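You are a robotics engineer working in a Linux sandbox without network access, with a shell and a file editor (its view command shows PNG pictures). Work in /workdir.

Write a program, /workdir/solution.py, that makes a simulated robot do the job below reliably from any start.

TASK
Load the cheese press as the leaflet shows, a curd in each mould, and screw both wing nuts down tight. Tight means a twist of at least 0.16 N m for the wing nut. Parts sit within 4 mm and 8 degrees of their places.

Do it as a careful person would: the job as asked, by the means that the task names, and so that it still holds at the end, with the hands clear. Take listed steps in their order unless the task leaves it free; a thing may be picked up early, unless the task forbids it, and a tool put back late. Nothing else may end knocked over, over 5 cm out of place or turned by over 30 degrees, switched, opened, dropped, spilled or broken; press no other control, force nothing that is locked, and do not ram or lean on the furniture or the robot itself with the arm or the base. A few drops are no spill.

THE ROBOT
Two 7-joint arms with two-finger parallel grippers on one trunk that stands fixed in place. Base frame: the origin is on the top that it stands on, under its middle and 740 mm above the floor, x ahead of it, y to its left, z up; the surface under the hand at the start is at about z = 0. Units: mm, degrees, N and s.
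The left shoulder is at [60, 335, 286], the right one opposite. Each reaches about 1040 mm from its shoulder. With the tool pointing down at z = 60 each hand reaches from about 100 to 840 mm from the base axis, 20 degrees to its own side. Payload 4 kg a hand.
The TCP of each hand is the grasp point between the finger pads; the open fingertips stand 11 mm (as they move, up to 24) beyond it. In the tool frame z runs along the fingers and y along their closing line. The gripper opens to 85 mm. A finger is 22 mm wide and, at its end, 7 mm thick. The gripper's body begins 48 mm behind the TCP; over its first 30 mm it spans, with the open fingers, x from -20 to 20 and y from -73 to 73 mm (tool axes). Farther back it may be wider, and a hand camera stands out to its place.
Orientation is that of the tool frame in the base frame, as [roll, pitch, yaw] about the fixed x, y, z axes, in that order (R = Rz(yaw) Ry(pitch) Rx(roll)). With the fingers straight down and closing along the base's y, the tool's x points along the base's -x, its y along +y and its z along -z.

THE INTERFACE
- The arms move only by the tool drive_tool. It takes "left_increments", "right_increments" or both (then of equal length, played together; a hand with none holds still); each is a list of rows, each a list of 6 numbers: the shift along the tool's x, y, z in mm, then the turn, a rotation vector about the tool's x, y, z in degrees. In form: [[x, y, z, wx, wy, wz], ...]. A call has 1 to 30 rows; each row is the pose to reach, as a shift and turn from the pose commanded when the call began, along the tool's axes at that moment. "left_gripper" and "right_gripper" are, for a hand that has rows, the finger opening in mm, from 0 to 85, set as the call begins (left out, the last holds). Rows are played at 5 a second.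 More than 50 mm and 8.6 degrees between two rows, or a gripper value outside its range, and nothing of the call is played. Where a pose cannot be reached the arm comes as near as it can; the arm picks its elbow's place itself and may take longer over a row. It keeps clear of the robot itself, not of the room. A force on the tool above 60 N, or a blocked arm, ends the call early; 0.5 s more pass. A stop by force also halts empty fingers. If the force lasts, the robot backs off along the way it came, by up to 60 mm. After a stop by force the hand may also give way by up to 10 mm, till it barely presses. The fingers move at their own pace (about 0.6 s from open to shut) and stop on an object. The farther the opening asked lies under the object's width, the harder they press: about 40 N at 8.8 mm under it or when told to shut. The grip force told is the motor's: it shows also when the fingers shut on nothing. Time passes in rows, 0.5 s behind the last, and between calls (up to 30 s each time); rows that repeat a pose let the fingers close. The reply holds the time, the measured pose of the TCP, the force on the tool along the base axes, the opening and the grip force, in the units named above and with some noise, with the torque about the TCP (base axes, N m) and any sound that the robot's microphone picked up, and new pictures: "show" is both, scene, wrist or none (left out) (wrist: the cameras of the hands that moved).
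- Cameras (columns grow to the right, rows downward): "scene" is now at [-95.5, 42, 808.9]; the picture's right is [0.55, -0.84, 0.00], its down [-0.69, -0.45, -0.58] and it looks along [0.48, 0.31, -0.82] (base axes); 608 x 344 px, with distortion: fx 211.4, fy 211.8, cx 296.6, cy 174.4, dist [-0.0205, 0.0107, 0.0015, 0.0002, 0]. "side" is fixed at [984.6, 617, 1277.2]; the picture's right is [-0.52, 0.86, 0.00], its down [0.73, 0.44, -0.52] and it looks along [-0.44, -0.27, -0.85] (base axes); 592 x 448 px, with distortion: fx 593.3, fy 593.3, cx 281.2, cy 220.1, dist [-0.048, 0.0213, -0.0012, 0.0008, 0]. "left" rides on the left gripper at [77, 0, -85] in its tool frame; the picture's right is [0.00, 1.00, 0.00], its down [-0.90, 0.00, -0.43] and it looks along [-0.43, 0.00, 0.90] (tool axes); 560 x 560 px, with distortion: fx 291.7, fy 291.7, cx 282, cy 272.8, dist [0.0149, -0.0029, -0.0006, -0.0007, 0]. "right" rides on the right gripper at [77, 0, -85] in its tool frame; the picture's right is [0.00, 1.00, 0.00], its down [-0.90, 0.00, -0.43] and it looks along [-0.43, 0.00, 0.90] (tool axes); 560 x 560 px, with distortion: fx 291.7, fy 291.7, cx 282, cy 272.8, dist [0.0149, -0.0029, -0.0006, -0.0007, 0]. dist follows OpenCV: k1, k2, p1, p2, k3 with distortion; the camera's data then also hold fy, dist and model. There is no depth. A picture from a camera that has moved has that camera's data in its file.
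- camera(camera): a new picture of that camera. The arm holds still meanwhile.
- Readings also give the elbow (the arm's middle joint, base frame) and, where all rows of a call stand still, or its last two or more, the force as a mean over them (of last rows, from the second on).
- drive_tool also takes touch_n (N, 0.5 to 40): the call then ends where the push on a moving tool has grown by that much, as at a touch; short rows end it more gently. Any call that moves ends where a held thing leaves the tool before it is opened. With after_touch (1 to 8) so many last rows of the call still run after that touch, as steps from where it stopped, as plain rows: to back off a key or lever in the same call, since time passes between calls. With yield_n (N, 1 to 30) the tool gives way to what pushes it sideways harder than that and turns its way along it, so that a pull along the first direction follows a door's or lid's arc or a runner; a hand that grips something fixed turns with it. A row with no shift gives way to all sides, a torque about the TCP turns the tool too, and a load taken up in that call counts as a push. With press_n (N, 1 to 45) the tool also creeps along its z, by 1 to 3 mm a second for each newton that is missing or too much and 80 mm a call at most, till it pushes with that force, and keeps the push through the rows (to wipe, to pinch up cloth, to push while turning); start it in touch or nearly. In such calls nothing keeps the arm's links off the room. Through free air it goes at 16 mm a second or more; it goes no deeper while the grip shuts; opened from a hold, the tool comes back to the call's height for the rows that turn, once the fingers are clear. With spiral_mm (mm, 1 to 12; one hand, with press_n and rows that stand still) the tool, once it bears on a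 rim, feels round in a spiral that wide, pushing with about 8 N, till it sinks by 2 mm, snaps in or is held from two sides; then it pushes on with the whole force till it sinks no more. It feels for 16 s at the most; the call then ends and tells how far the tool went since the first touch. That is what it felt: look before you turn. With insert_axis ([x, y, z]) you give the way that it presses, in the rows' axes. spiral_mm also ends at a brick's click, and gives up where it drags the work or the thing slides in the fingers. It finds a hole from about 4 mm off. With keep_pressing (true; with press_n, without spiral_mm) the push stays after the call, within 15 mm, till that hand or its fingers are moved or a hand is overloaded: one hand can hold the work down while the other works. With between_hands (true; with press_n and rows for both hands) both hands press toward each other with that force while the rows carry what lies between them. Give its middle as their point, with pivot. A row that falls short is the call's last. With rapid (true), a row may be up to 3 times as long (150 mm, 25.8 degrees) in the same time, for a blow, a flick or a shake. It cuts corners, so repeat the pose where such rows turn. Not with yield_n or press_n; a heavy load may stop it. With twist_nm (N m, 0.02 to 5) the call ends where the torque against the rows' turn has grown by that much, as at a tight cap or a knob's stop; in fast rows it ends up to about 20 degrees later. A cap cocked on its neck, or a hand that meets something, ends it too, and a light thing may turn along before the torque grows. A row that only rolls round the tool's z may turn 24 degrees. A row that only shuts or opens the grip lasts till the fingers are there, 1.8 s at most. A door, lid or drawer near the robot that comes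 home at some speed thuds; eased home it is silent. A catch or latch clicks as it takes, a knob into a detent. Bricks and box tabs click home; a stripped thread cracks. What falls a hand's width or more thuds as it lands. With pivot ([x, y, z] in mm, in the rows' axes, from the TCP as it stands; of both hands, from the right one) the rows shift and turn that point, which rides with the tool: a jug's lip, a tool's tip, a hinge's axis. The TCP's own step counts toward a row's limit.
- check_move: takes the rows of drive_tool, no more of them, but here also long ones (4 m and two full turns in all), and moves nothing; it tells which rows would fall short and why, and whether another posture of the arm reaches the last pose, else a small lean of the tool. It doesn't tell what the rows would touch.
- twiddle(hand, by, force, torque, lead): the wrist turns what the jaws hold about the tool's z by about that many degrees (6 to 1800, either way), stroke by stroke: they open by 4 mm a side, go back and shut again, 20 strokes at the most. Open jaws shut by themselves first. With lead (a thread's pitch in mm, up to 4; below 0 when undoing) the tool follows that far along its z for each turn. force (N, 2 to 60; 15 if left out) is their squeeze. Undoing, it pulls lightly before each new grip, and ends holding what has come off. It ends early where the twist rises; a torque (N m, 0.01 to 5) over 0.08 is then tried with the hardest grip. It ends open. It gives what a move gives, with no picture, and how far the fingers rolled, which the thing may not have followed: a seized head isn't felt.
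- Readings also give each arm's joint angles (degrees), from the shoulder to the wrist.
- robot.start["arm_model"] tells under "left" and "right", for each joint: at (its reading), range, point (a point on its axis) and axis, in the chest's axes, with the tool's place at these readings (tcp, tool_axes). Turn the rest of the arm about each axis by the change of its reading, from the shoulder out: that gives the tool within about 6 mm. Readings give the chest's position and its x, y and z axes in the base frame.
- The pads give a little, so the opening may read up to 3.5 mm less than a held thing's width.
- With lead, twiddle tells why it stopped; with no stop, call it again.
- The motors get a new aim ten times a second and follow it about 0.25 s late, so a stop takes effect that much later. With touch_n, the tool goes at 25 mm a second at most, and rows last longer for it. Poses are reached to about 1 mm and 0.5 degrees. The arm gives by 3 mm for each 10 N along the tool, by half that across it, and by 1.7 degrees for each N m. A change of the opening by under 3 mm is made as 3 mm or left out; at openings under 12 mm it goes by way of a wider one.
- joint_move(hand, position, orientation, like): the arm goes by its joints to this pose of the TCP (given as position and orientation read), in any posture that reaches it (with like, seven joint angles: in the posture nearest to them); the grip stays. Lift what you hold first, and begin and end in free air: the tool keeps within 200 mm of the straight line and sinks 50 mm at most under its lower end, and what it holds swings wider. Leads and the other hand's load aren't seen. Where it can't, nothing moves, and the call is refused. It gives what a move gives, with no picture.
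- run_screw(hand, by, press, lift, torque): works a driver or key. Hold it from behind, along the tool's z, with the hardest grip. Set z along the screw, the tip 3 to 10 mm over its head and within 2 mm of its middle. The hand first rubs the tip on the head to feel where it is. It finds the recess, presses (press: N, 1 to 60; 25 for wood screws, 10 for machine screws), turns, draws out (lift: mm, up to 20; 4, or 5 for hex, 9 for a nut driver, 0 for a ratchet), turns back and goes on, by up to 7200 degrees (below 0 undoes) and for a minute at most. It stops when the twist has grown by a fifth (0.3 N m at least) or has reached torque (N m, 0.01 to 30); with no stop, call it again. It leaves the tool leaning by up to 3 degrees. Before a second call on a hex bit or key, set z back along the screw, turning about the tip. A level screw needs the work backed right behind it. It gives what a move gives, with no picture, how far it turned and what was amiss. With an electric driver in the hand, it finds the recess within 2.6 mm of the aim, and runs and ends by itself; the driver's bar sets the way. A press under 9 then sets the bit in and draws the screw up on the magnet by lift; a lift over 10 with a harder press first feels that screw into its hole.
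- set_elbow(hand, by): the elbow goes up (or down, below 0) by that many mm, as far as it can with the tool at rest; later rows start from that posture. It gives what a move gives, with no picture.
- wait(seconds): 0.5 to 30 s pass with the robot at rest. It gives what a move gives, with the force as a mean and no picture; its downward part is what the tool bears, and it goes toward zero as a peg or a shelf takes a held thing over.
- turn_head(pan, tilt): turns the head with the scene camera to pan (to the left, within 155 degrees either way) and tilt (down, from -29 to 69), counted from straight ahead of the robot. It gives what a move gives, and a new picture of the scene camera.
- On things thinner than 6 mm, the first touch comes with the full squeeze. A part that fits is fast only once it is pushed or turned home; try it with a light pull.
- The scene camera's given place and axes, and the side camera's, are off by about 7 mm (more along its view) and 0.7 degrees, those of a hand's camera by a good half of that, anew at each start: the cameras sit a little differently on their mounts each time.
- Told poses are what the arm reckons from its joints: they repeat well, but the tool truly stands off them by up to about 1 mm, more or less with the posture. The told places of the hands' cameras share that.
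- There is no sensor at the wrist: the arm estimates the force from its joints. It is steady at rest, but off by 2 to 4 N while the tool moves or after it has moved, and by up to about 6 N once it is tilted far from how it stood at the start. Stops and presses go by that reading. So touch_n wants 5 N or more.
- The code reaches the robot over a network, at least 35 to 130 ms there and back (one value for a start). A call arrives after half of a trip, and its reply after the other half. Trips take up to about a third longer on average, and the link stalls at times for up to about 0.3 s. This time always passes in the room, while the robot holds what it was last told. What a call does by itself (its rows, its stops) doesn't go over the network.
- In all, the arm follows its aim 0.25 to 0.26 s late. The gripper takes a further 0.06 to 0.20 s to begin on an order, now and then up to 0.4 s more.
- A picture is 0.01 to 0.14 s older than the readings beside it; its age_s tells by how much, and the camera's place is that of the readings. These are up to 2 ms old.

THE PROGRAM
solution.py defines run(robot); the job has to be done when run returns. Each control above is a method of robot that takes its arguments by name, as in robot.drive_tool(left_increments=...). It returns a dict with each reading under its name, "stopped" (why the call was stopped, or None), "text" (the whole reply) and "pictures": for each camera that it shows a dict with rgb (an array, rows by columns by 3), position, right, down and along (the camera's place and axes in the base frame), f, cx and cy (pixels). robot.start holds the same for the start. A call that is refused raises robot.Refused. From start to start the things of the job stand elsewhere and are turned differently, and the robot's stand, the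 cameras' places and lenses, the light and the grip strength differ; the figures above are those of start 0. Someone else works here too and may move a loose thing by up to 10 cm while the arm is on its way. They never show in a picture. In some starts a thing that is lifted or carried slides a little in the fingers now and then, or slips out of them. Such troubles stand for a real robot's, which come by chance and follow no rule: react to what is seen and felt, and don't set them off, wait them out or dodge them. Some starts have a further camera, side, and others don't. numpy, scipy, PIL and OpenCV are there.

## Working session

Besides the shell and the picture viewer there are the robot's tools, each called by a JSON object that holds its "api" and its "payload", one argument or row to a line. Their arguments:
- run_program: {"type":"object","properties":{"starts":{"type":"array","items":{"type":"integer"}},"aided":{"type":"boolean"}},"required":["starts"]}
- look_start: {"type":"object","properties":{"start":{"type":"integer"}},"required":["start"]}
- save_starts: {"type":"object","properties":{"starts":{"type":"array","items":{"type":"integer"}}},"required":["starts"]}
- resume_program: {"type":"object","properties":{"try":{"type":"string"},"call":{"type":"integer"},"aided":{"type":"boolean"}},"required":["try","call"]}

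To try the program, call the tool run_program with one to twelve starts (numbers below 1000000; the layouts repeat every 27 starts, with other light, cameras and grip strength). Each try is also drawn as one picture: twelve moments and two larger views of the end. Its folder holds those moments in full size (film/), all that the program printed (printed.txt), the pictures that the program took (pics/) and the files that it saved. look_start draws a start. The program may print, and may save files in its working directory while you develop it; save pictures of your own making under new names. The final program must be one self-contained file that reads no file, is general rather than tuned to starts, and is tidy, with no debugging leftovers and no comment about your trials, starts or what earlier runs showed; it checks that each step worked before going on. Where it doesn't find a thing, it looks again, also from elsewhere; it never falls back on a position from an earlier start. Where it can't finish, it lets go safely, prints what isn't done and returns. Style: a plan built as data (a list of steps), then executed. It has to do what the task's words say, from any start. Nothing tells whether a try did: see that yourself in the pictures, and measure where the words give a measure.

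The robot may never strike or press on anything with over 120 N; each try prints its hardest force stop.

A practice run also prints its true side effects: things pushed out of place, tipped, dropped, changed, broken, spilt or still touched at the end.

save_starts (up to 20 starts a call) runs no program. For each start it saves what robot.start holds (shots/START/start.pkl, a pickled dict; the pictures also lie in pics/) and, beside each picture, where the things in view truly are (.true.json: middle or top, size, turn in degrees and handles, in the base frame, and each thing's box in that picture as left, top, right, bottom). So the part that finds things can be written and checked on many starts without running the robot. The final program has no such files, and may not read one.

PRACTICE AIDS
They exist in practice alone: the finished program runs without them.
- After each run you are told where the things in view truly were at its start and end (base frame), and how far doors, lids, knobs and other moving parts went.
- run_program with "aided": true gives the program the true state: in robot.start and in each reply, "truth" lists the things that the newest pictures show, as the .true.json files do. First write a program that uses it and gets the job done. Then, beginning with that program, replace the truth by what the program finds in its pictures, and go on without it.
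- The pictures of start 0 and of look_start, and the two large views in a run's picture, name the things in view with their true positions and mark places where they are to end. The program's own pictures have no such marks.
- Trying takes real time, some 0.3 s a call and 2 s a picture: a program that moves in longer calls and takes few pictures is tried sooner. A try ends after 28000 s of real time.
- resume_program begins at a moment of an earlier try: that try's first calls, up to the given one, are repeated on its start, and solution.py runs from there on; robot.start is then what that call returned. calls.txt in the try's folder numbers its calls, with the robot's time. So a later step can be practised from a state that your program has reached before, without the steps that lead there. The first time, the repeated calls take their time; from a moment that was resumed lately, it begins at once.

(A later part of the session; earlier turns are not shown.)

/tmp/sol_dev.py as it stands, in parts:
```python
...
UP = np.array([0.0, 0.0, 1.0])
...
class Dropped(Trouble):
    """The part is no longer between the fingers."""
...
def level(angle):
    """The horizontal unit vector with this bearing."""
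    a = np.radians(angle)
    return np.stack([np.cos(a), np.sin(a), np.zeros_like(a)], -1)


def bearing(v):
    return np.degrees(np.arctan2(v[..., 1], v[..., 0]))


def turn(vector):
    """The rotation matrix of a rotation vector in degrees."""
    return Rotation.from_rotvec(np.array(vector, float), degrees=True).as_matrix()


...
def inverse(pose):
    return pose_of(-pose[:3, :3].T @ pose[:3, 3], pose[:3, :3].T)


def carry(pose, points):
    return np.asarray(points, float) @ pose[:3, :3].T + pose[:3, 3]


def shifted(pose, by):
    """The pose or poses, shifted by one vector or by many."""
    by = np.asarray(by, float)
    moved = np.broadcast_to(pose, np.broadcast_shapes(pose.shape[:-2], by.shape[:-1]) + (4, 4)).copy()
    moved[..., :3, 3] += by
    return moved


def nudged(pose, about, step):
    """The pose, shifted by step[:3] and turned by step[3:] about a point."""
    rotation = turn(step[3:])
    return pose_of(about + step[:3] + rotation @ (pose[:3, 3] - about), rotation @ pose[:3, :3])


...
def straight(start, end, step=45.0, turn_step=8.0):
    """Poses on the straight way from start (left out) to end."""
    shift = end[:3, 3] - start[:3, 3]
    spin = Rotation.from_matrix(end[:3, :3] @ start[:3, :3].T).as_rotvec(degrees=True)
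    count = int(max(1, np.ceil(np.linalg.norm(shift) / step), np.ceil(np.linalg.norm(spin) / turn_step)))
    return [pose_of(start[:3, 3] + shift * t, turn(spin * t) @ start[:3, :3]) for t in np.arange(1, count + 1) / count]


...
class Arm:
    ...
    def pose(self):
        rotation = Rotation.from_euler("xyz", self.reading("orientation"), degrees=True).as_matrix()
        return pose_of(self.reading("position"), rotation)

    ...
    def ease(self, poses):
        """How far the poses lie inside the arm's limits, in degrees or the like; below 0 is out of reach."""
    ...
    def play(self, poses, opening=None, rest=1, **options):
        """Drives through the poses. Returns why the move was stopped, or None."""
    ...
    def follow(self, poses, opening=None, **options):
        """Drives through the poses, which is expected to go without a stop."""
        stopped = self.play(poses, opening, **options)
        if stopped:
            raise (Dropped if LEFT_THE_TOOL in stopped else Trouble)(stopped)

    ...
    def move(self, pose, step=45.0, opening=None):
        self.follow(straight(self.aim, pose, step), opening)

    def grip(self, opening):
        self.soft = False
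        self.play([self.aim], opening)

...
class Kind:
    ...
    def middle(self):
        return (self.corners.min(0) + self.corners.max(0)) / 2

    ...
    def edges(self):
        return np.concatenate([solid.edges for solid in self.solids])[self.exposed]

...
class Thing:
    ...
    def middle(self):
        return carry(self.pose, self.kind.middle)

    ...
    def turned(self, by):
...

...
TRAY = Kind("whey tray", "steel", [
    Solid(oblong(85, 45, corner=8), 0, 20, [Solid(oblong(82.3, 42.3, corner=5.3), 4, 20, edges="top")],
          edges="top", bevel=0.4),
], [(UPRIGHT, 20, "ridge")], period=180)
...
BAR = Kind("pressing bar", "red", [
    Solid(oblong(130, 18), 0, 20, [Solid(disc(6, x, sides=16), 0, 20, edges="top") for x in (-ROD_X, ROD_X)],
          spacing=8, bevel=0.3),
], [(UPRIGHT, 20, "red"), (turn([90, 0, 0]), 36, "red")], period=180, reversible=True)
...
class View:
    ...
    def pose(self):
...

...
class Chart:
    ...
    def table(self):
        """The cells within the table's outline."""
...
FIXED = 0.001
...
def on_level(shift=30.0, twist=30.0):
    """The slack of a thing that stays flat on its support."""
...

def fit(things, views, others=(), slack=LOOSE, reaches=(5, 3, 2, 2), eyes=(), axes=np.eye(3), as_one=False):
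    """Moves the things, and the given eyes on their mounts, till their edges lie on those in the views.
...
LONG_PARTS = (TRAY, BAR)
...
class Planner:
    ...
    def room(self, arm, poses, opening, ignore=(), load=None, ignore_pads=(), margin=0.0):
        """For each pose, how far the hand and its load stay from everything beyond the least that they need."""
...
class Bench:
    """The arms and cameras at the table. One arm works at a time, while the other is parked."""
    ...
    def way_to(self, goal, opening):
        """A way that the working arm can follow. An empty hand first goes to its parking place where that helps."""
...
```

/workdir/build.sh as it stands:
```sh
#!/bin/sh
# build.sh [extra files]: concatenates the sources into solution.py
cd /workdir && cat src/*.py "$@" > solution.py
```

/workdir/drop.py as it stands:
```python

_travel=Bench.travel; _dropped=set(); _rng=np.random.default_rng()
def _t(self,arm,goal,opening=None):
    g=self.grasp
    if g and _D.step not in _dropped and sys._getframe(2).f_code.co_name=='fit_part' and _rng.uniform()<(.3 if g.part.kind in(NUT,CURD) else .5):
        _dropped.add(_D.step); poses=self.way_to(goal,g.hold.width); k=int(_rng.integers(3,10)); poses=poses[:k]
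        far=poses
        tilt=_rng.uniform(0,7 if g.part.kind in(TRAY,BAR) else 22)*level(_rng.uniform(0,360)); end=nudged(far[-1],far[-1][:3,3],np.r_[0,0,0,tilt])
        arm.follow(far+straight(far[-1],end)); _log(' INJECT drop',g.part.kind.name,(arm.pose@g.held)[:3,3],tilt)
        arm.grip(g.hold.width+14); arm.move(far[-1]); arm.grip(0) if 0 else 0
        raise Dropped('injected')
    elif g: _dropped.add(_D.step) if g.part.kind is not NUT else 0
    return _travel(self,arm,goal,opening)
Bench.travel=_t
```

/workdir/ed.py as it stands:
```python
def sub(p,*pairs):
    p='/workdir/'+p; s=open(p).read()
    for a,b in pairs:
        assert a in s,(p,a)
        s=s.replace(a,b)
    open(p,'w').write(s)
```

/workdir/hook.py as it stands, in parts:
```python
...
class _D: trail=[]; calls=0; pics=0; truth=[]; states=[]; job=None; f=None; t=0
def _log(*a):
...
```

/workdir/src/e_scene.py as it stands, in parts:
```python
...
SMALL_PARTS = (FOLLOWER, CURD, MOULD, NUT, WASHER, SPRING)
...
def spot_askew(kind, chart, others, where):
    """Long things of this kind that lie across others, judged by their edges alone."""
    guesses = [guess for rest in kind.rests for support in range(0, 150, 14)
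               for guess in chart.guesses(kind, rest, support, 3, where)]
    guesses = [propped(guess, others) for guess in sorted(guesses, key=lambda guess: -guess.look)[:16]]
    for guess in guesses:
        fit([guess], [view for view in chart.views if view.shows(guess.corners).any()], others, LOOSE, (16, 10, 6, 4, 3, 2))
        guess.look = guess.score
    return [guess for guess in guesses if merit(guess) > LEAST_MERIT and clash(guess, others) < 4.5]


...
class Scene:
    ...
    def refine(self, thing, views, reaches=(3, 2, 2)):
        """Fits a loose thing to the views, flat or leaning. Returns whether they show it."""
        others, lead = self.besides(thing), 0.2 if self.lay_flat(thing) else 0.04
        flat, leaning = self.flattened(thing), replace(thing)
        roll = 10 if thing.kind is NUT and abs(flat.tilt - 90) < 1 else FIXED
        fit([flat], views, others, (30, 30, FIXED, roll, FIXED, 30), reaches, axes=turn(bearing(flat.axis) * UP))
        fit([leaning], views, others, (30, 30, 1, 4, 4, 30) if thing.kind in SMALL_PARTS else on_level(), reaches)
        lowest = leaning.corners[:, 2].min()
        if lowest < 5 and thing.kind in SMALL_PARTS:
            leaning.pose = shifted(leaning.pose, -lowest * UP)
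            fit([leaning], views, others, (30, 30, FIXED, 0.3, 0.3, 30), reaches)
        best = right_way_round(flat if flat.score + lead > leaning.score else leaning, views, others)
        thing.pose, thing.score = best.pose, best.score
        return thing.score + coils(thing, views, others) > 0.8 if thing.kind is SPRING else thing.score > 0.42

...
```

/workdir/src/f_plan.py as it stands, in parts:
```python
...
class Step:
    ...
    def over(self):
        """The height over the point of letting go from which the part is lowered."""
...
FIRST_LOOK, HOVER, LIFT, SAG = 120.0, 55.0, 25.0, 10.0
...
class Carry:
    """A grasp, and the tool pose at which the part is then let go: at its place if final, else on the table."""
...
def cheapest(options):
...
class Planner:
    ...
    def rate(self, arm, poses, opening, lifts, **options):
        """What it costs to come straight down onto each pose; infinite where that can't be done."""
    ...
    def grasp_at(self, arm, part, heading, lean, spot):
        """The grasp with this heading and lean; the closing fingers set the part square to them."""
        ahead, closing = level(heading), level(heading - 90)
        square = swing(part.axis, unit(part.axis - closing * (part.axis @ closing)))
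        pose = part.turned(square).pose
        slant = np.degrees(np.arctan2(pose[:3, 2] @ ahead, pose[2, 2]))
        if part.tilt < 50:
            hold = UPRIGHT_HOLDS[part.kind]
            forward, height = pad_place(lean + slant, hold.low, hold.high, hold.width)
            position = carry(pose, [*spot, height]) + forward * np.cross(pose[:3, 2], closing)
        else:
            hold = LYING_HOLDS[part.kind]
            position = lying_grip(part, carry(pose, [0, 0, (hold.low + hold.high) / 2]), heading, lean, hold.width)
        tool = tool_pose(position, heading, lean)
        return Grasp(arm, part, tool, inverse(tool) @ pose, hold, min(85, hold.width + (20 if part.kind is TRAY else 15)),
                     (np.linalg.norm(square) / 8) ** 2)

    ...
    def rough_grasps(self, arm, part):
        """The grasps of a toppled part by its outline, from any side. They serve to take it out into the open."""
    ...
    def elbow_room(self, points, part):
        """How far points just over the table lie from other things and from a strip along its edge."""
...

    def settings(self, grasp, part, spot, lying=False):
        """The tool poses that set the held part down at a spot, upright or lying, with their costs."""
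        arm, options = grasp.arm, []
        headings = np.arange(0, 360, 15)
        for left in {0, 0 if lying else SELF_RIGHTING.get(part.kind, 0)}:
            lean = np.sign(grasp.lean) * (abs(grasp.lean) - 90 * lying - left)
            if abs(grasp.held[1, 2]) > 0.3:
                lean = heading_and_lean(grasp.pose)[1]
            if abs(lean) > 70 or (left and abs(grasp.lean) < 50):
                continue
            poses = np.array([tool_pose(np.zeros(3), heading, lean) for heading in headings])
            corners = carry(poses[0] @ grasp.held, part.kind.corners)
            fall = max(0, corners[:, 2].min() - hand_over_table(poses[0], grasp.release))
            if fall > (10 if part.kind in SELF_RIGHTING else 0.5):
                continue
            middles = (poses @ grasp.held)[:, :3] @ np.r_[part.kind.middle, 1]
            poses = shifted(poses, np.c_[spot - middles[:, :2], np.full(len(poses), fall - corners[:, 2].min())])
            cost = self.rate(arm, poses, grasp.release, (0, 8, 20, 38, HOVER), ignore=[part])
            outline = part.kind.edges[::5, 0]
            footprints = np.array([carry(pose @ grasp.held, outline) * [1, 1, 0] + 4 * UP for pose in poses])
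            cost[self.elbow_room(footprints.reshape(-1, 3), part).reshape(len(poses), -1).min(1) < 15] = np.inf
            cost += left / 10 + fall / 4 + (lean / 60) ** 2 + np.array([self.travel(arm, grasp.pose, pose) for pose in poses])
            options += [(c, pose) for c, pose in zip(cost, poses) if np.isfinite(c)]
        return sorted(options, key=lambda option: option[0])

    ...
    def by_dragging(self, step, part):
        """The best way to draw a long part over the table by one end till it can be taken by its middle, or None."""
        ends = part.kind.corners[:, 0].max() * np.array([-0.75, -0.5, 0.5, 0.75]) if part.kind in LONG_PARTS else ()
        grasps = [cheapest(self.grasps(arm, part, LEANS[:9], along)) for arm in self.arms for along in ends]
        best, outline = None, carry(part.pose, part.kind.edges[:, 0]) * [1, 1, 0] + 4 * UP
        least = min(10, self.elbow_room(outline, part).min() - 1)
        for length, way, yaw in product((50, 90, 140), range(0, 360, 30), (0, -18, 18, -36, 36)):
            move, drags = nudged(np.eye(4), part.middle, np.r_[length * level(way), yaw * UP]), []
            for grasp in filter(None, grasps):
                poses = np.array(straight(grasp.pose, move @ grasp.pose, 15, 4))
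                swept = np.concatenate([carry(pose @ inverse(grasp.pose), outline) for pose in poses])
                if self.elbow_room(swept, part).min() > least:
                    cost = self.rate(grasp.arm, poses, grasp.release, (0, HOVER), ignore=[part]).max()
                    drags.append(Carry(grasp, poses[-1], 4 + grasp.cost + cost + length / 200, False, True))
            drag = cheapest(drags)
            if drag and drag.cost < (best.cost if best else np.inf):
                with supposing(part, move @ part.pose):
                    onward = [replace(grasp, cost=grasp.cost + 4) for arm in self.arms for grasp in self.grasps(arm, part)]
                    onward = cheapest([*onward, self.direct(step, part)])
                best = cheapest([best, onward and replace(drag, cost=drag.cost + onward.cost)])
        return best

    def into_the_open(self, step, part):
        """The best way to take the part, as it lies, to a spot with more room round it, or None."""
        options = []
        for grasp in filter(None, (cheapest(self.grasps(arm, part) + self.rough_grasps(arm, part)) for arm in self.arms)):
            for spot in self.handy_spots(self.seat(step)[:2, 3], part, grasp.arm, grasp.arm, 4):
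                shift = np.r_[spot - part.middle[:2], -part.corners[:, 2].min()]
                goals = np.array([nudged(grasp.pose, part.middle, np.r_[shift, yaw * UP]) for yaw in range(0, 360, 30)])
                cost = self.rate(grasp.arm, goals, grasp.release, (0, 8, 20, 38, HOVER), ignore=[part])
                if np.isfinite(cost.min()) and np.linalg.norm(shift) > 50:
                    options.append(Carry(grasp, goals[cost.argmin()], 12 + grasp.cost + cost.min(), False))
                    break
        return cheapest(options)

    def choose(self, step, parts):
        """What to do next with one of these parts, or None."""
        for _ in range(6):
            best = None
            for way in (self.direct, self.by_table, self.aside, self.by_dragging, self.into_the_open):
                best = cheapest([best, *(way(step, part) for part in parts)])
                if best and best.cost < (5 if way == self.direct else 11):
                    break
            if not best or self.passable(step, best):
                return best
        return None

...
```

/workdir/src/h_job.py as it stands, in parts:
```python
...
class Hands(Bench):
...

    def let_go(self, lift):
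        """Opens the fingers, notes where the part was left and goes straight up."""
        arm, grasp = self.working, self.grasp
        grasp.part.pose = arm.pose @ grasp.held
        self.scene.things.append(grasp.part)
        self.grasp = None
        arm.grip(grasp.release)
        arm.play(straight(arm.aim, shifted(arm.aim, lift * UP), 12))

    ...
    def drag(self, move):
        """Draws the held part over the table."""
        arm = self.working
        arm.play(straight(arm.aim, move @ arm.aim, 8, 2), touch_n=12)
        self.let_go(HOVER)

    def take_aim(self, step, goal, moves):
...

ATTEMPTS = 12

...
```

```bash
cd /workdir && python - <<'E'
from ed import sub
sub('src/e_scene.py',("guess.look = guess.score\n","guess.look = guess.score ** 2\n"),
("""        fit([flat], views, others, (30, 30, FIXED, roll, FIXED, 30), reaches, axes=turn(bearing(flat.axis) * UP))
        fit([leaning], views, others, (30, 30, 1, 4, 4, 30) if thing.kind in SMALL_PARTS else on_level(), reaches)
""","""        shift = 30 if thing.kind in SMALL_PARTS else 1       # the ends of a long thing may be out of view
        fit([flat], views, others, (shift, shift, FIXED, roll, FIXED, 30), reaches, axes=turn(bearing(flat.axis) * UP))
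        fit([leaning], views, others, (30, 30, 1, 4, 4, 30) if thing.kind in SMALL_PARTS else on_level(shift), reaches)
"""))
sub('src/f_plan.py',
("""        pose = part.turned(square).pose
""","""        pose = nudged(part.pose, carry(part.pose, part.kind.middle + [*spot, 0]), np.r_[0, 0, 0, square])
        pressed_down = max(0, part.middle[2] - carry(pose, part.kind.middle)[2])
"""),
("(np.linalg.norm(square) / 8) ** 2)","(np.linalg.norm(square) / 8) ** 2 + pressed_down)"),
("""            outline = part.kind.edges[::5, 0]
            footprints = np.array([carry(pose @ grasp.held, outline) * [1, 1, 0] + 4 * UP for pose in poses])
            cost[self.elbow_room(footprints.reshape(-1, 3), part).reshape(len(poses), -1).min(1) < 15] = np.inf
""","""            cost[self.room_on_table(part, poses @ grasp.held) < 15] = np.inf
"""),
("""    def settings(self""",'''    def room_on_table(self, part, poses):
        """How much bare table there would be round the part at each of these poses."""
        footprints = np.array([carry(pose, part.kind.edges[::3, 0]) * [1, 1, 0] + 4 * UP for pose in poses])
        return self.elbow_room(footprints.reshape(-1, 3), part).reshape(len(poses), -1).min(1)

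    def settings(self'''),
("""        best, outline = None, carry(part.pose, part.kind.edges[:, 0]) * [1, 1, 0] + 4 * UP
        least = min(10, self.elbow_room(outline, part).min() - 1)
""","""        best, least = None, min(10, self.room_on_table(part, [part.pose])[0] - 1)
"""),
("""                swept = np.concatenate([carry(pose @ inverse(grasp.pose), outline) for pose in poses])
                if self.elbow_room(swept, part).min() > least:
""","""                if self.room_on_table(part, poses @ inverse(grasp.pose) @ part.pose).min() > least:
"""),
("""    def into_the_open(self""",'''    def by_tipping(self, step, part):
        """The best way to tip the bar over from its narrow side, or None."""
        options, across = [], level(bearing(part.axis))
        for way in (across, -across) if part.kind is BAR and part.tilt >= 50 else ():
            edge = part.middle + 10 * way - 18 * UP
            moves = np.array([nudged(np.eye(4), edge, np.r_[3 * UP, angle * np.cross(UP, way)]) for angle in (14, 28, 42, 90)])
            if self.room_on_table(part, moves[-1:] @ part.pose)[0] < 5:
                continue
            for grasp in (grasp for arm in self.arms for grasp in self.rough_grasps(arm, part)):
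                poses = np.r_[moves[:3] @ grasp.pose, [moves[2] @ shifted(grasp.pose, HOVER * UP)]]
                cost = self.rate(grasp.arm, poses, grasp.release, (0, 20), ignore=[part]).max()
                if np.isfinite(cost):
                    options.append(Carry(grasp, poses[2], 3 + grasp.cost + cost, False, True))
        return cheapest(options)

    def into_the_open(self'''),
("""                if np.isfinite(cost.min()) and np.linalg.norm(shift) > 50:""",
"""                cost[self.room_on_table(part, goals @ grasp.held) < 15] = np.inf
                if np.isfinite(cost.min()) and np.linalg.norm(shift) > 50:"""),
("part, grasp.arm, grasp.arm, 4):","part, grasp.arm, grasp.arm, 10):"),
("self.by_dragging, self.into_the_open","self.by_dragging, self.by_tipping, self.into_the_open"))
sub('src/h_job.py',
('''    def let_go(self, lift):
        """Opens the fingers, notes where the part was left and goes straight up."""''','''    def let_go(self, lift, way=UP):
        """Opens the fingers, notes where the part was left and draws straight back."""'''),
("shifted(arm.aim, lift * UP), 12))","shifted(arm.aim, lift * way), 12))"),
('''        """Draws the held part over the table."""
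        arm = self.working
        arm.play(straight(arm.aim, move @ arm.aim, 8, 2), touch_n=12)
        self.let_go(HOVER)
''','''        """Draws the held part over the table, or tips it till it falls over."""
        arm, part = self.working, self.grasp.part
        arm.play(straight(arm.aim, move @ arm.aim, 8, 2), touch_n=12)
        self.let_go(HOVER, move[:3, 2])
        if move[2, 2] < 0.9:
            self.astray = part
'''))
E
./build.sh; cat tp2.py; cat tp1.py
```

```text
from tp1 import *
rng=np.random.default_rng(int(sys.argv[1]))
fits=[s for s in PLAN if s.action=='fit']
for it in range(int(sys.argv[2])):
    s=int(rng.integers(27)); sc,arms,pl=world(s); n=int(rng.choice([2,6,9,13,13,13]))
    if sc.missing(): continue
    for step in fits[:n]:
        p=sc.loose(step.kind)[0]; p.pose=pl.seat(step); sc.placed[step.name]=p
    step=fits[n]; part=sc.loose(step.kind)[0]; a0,a1=part.middle[:2],pl.seat(step)[:2,3]; R=step.kind.rests[rng.integers(step.kind not in(NUT,WASHER),len(step.kind.rests))][0]
    for _ in range(100):
        xy=a0+rng.uniform(0,.5)*(a1-a0)+rng.normal(0,45,2); part.pose=step.kind.resting(R,*xy,rng.uniform(0,360))
        pts=carry(part.pose,part.kind.edges[:,0])
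        if min(o.distance(pts).min() for o in sc.besides(part))>0 and sc.on_table(part.middle)>10: break
    gap=min((round(o.distance(pts).min()),o.kind.name) for o in sc.besides(part)); o=''; t0=time.time(); tilt=part.tilt
    for k in range(6):
        c=pl.choose(step,[part])
        if c is None: o+='FAIL'+str([(len(pl.grasps(a,part)),len(pl.rough_grasps(a,part))) for a in arms])+str(len(pl.shunned)); pickle.dump((s,n,part.pose),open(f'/tmp/fail_{s}_{n}_{it}.pkl','wb')); break
        g=c.grasp; o+=g.arm.side[0].upper()+f'{heading_and_lean(g.pose)[1]:.0f}'
        if c.final: break
        o+='>'; l=c.goal@g.held; part.pose=part.kind.resting(UPRIGHT,*carry(l,part.kind.middle)[:2],bearing(l[:3,0])) if l[2,2]>.5 else l
    if 'FAIL' in o or k>3: print(s,step.kind.name,round(tilt),xy.round(),gap,o,f'{time.time()-t0:.0f}s',flush=True)
from dev import *
import pickle
def layout(s):
    T={}
    fs=glob.glob(f'shots/{s}/pics/*.true.json')
    for t in [t for f in fs for t in json.load(open(f))['things']]+[t for f in glob.glob(f'runs/019_start{s+27}/survey.json') for t in json.load(open(f))['truth']]: T[t['name'],tuple(t['centre'])]=t
    out=[]
    for t in T.values():
        k=NAMES[t['name']]; R=turn([90,0,0]) if k is NUT else ON_SIDE if t['tilt']==90 else UPRIGHT
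        z=max(0,t['foot_top_z'][0]) if t['tilt'] in(0,90) else 8
        out.append(Thing(k,k.resting(R,*t['centre'][:2],t['yaw'],z)))
    return out
def world(s):
    rob=types.SimpleNamespace(start=pickle.load(open(f'shots/{s}/start.pkl','rb')),Refused=Exception)
    link=Link(rob); arms=[Arm(link,x) for x in('left','right')]
    sc=Scene([a.shoulder for a in arms]); sc.things=layout(s)
    hull=cv2.convexHull(np.concatenate([t.corners[:,:2] for t in sc.things]).astype(np.float32))
    im=np.zeros((500,400),np.uint8); cv2.fillConvexPoly(im,((hull+[200,1000])/4).astype(np.int32),1)
    d=4*(cv2.distanceTransform(im,cv2.DIST_L2,5)-cv2.distanceTransform(1-im,cv2.DIST_L2,5))+70
    sc.on_table=lambda P:sample(d,(P[...,:2]+[200,1000])/4)
    sc.placed['base']=sc.of(BASE)[0]
    return sc,arms,Planner(sc,arms)
if __name__=='__main__':
  for s in map(int,sys.argv[1:]):
    sc,arms,pl=world(s); t0=time.time(); out=[]; tr=0
    for step in [s for s in PLAN if s.action=="fit"]:
        o=''
        for k in range(4):
            c=pl.choose(step,sc.loose(step.kind))
            if c is None: o+='FAIL'; part=sc.loose(step.kind)[0]; break
            g=c.grasp; part=g.part; a=g.arm; lean=heading_and_lean(g.pose)[1]; t1=time.time()
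            try:
                pl.route(a,a.parking,shifted(g.pose,HOVER*UP),g.opening)
                r=pl.route(a,shifted(g.pose,20*UP),shifted(c.goal,(step.entry-step.fall+25 if c.final else 20)*UP),g.hold.width,Thing(part.kind,g.held),[part]); 
                h=max(carry(p@g.held,part.kind.corners)[:,2].min() for p in r)-(step.entry+25+pl.seat(step)[2,3] if c.final else 87)
            except Trouble: h=999
            tr+=time.time()-t1
            o+=a.side[0].upper()+(f'{lean:.0f}' if abs(lean)>1 else '')+(f'^{h:.0f}' if h>45 else '')
            if c.final: o+=f'({c.cost:.0f})' if c.cost>3.5 else ''; break
            o+='>'; l=c.goal@g.held; part.pose=part.kind.resting(UPRIGHT,*carry(l,part.kind.middle)[:2],bearing(l[:3,0])) if l[2,2]>.5 else l
        part.pose=pl.seat(step); sc.placed[step.name]=part; out.append(step.kind.name.split()[-1][:2]+':'+o)
    print(s,f'{time.time()-t0:.0f}s/{tr:.0f}',*out,flush=True)
```

```bash
cd /workdir && sed -e 's/n=int(rng.choice(\[2,6,9,13,13,13\]))/n=7/' -e "s/if 'FAIL' in o or k>3: //" tp2.py > tp3.py && (timeout 500 python tp3.py 1 14 > /tmp/a1.txt 2>&1 & timeout 500 python tp3.py 2 14 > /tmp/a2.txt 2>&1; wait); cat /tmp/a1.txt /tmp/a2.txt
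```

```text
13 pressing bar 90 [258. -39.] (35, 'press base') L12>L-35>L-24>L-12>L-24>L-12> 7s
2 pressing bar 90 [ 260. -345.] (19, 'washer') L12>R-12>R0>R-12>R-12>R-12> 8s
0 pressing bar 90 [228.  69.] (0, 'wing nut') R12>L-12>L0>L0 4s
17 pressing bar 90 [ 372. -492.] (33, 'washer') R-24>L24>L-12>L-24>L-12>L-24> 6s
1 pressing bar 90 [ 224. -386.] (35, 'peg board') L12>L-24>L0 3s
13 pressing bar 90 [249. -52.] (24, 'wing nut') R-35>L0 2s
5 pressing bar 90 [ 799. -159.] (46, 'spring') R24>L-12>L-12>L-12>L-12>R-35> 7s
15 pressing bar 90 [ 296. -326.] (34, 'spring') R-24>R-12 1s
24 pressing bar 90 [ 208. -337.] (1, 'press base') R-35>L0>L12>L0>L0>L0> 7s
4 pressing bar 90 [  8. -99.] (38, 'mast') L45>L35>R0>L35>R0>L-35> 7s
0 pressing bar 90 [251. -50.] (16, 'peg board') L-12>L0>L0>L0>R24>L0> 6s
7 pressing bar 90 [ 748. -332.] (60, 'column') R12>L-12>R0 3s
5 pressing bar 90 [ 799. -188.] (9, 'washer') R24>R24>L-12>L-12>L-12>R-35> 6s
7 pressing bar 90 [ 714. -197.] (2, 'press base') FAIL[(0, 0), (0, 0)]0 0s
4 pressing bar 90 [ 83. -81.] (11, 'mast') L-24>L-12 1s
8 pressing bar 90 [230. -64.] (2, 'press base') L-12>L-35>L-12>L-35>L-12>L-12> 7s
2 pressing bar 90 [ 246. -324.] (12, 'peg board') R-35>L-12>L-12>L-12>L-12>L-35> 7s
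```

```bash
cd /workdir && sed -i 's/if l\[2,2\]>.5 else l/if abs(l[2,2])>.5 else l/' tp3.py && (timeout 500 python tp3.py 1 24 > /tmp/a1.txt 2>&1 & timeout 500 python tp3.py 2 24 > /tmp/a2.txt 2>&1; wait); cat /tmp/a1.txt /tmp/a2.txt | sed -E 's/pressing bar 90 \[[^]]*\]//' | tr '\n' ';'; (python tp1.py $(seq 0 13) > /tmp/a1.txt 2>&1 & python tp1.py $(seq 14 26) > /tmp/a2.txt 2>&1; wait); echo; grep -c . /tmp/a1.txt /tmp/a2.txt; grep -h -E "FAIL|Error" /tmp/a1.txt /tmp/a2.txt | cut -c1-250
```

```text
13  (35, 'press base') L12>L-35>L0 3s;2  (19, 'washer') L12>R-12>R0 3s;0  (0, 'wing nut') R12>L-12>L0>L0 4s;17  (33, 'washer') R-24>L24>R0 2s;1  (35, 'peg board') L12>L-24>L0 4s;13  (24, 'wing nut') R-35>L0 2s;5  (46, 'spring') R24>L-12>R12 3s;15  (34, 'spring') R-24>R-12 1s;24  (1, 'press base') R-35>R-35>R0 2s;4  (38, 'mast') L45>L35>L0 3s;0  (16, 'peg board') L-12>L0>L0 3s;8  (39, 'press base') L0>L0 1s;17  (9, 'press base') R-24>R12 1s;7  (43, 'press base') R12>L0>R0 2s;5  (7, 'peg board') L-35>L-12>R-12 3s;5  (36, 'spring') R35>L-12>R12 3s;0  (16, 'press base') R-12>L0 1s;7  (60, 'column') R12>L-12>R0 3s;5  (9, 'washer') R24>R12 1s;7  (2, 'press base') FAIL[(0, 0), (0, 0)]0 0s;4  (11, 'mast') L-24>L-12 1s;8  (2, 'press base') L-12>L-35>L0 3s;2  (12, 'peg board') R-35>L-12>R0 3s;0  (27, 'press base') L0>L0 1s;6  (3, 'spring') L12>R12>R0 2s;10  (30, 'peg board') R-24>L12>L12 3s;
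/tmp/a1.txt:14
/tmp/a2.txt:13
```

```bash
cd /workdir && python - <<'E'
from ed import sub
sub('src/h_job.py',("ATTEMPTS = 12","ATTEMPTS = 20"))
open('/workdir/drop2.py','w').write('''
_travel=Bench.travel; _dropped=set(); _rng=np.random.default_rng()
def _t(self,arm,goal,opening=None):
    g=self.grasp
    if g and _D.step not in _dropped and sys._getframe(1).f_code.co_name=='insert' and g.part.kind in LONG_PARTS:
        _dropped.add(_D.step); poses=self.way_to(goal,g.hold.width)
        if g.part.kind is TRAY:
            d=_rng.uniform(70,125); far=[p for p in poses if np.linalg.norm(p[:2,3]-goal[:2,3])>d]
            arm.follow(far); _log(' INJECT drop',g.part.kind.name,(arm.pose@g.held)[:3,3]); arm.grip(g.hold.width+14)
        else:
            top=shifted(arm.aim,50*UP); ax=(top@g.held)[:3,0]
            ends=[nudged(top,top[:3,3],np.r_[0,0,0,a*ax]) for a in(68,-68)]
            ok=[e for e in ends if arm.ease(np.array(straight(top,e))).min()>0 and self.planner.room(arm,straight(top,e),60).min()>0]
            if not ok: return _travel(self,arm,goal,opening)
            arm.follow(straight(arm.aim,top)+straight(top,ok[0])); _log(' INJECT roll'); arm.grip(80); arm.move(shifted(ok[0],-40*ok[0][:3,2])); arm.move(shifted(top,40*UP))
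        raise Dropped('injected')
    return _travel(self,arm,goal,opening)
Bench.travel=_t
''')
E
./build.sh hook.py drop2.py
```

```text
(no output)
```

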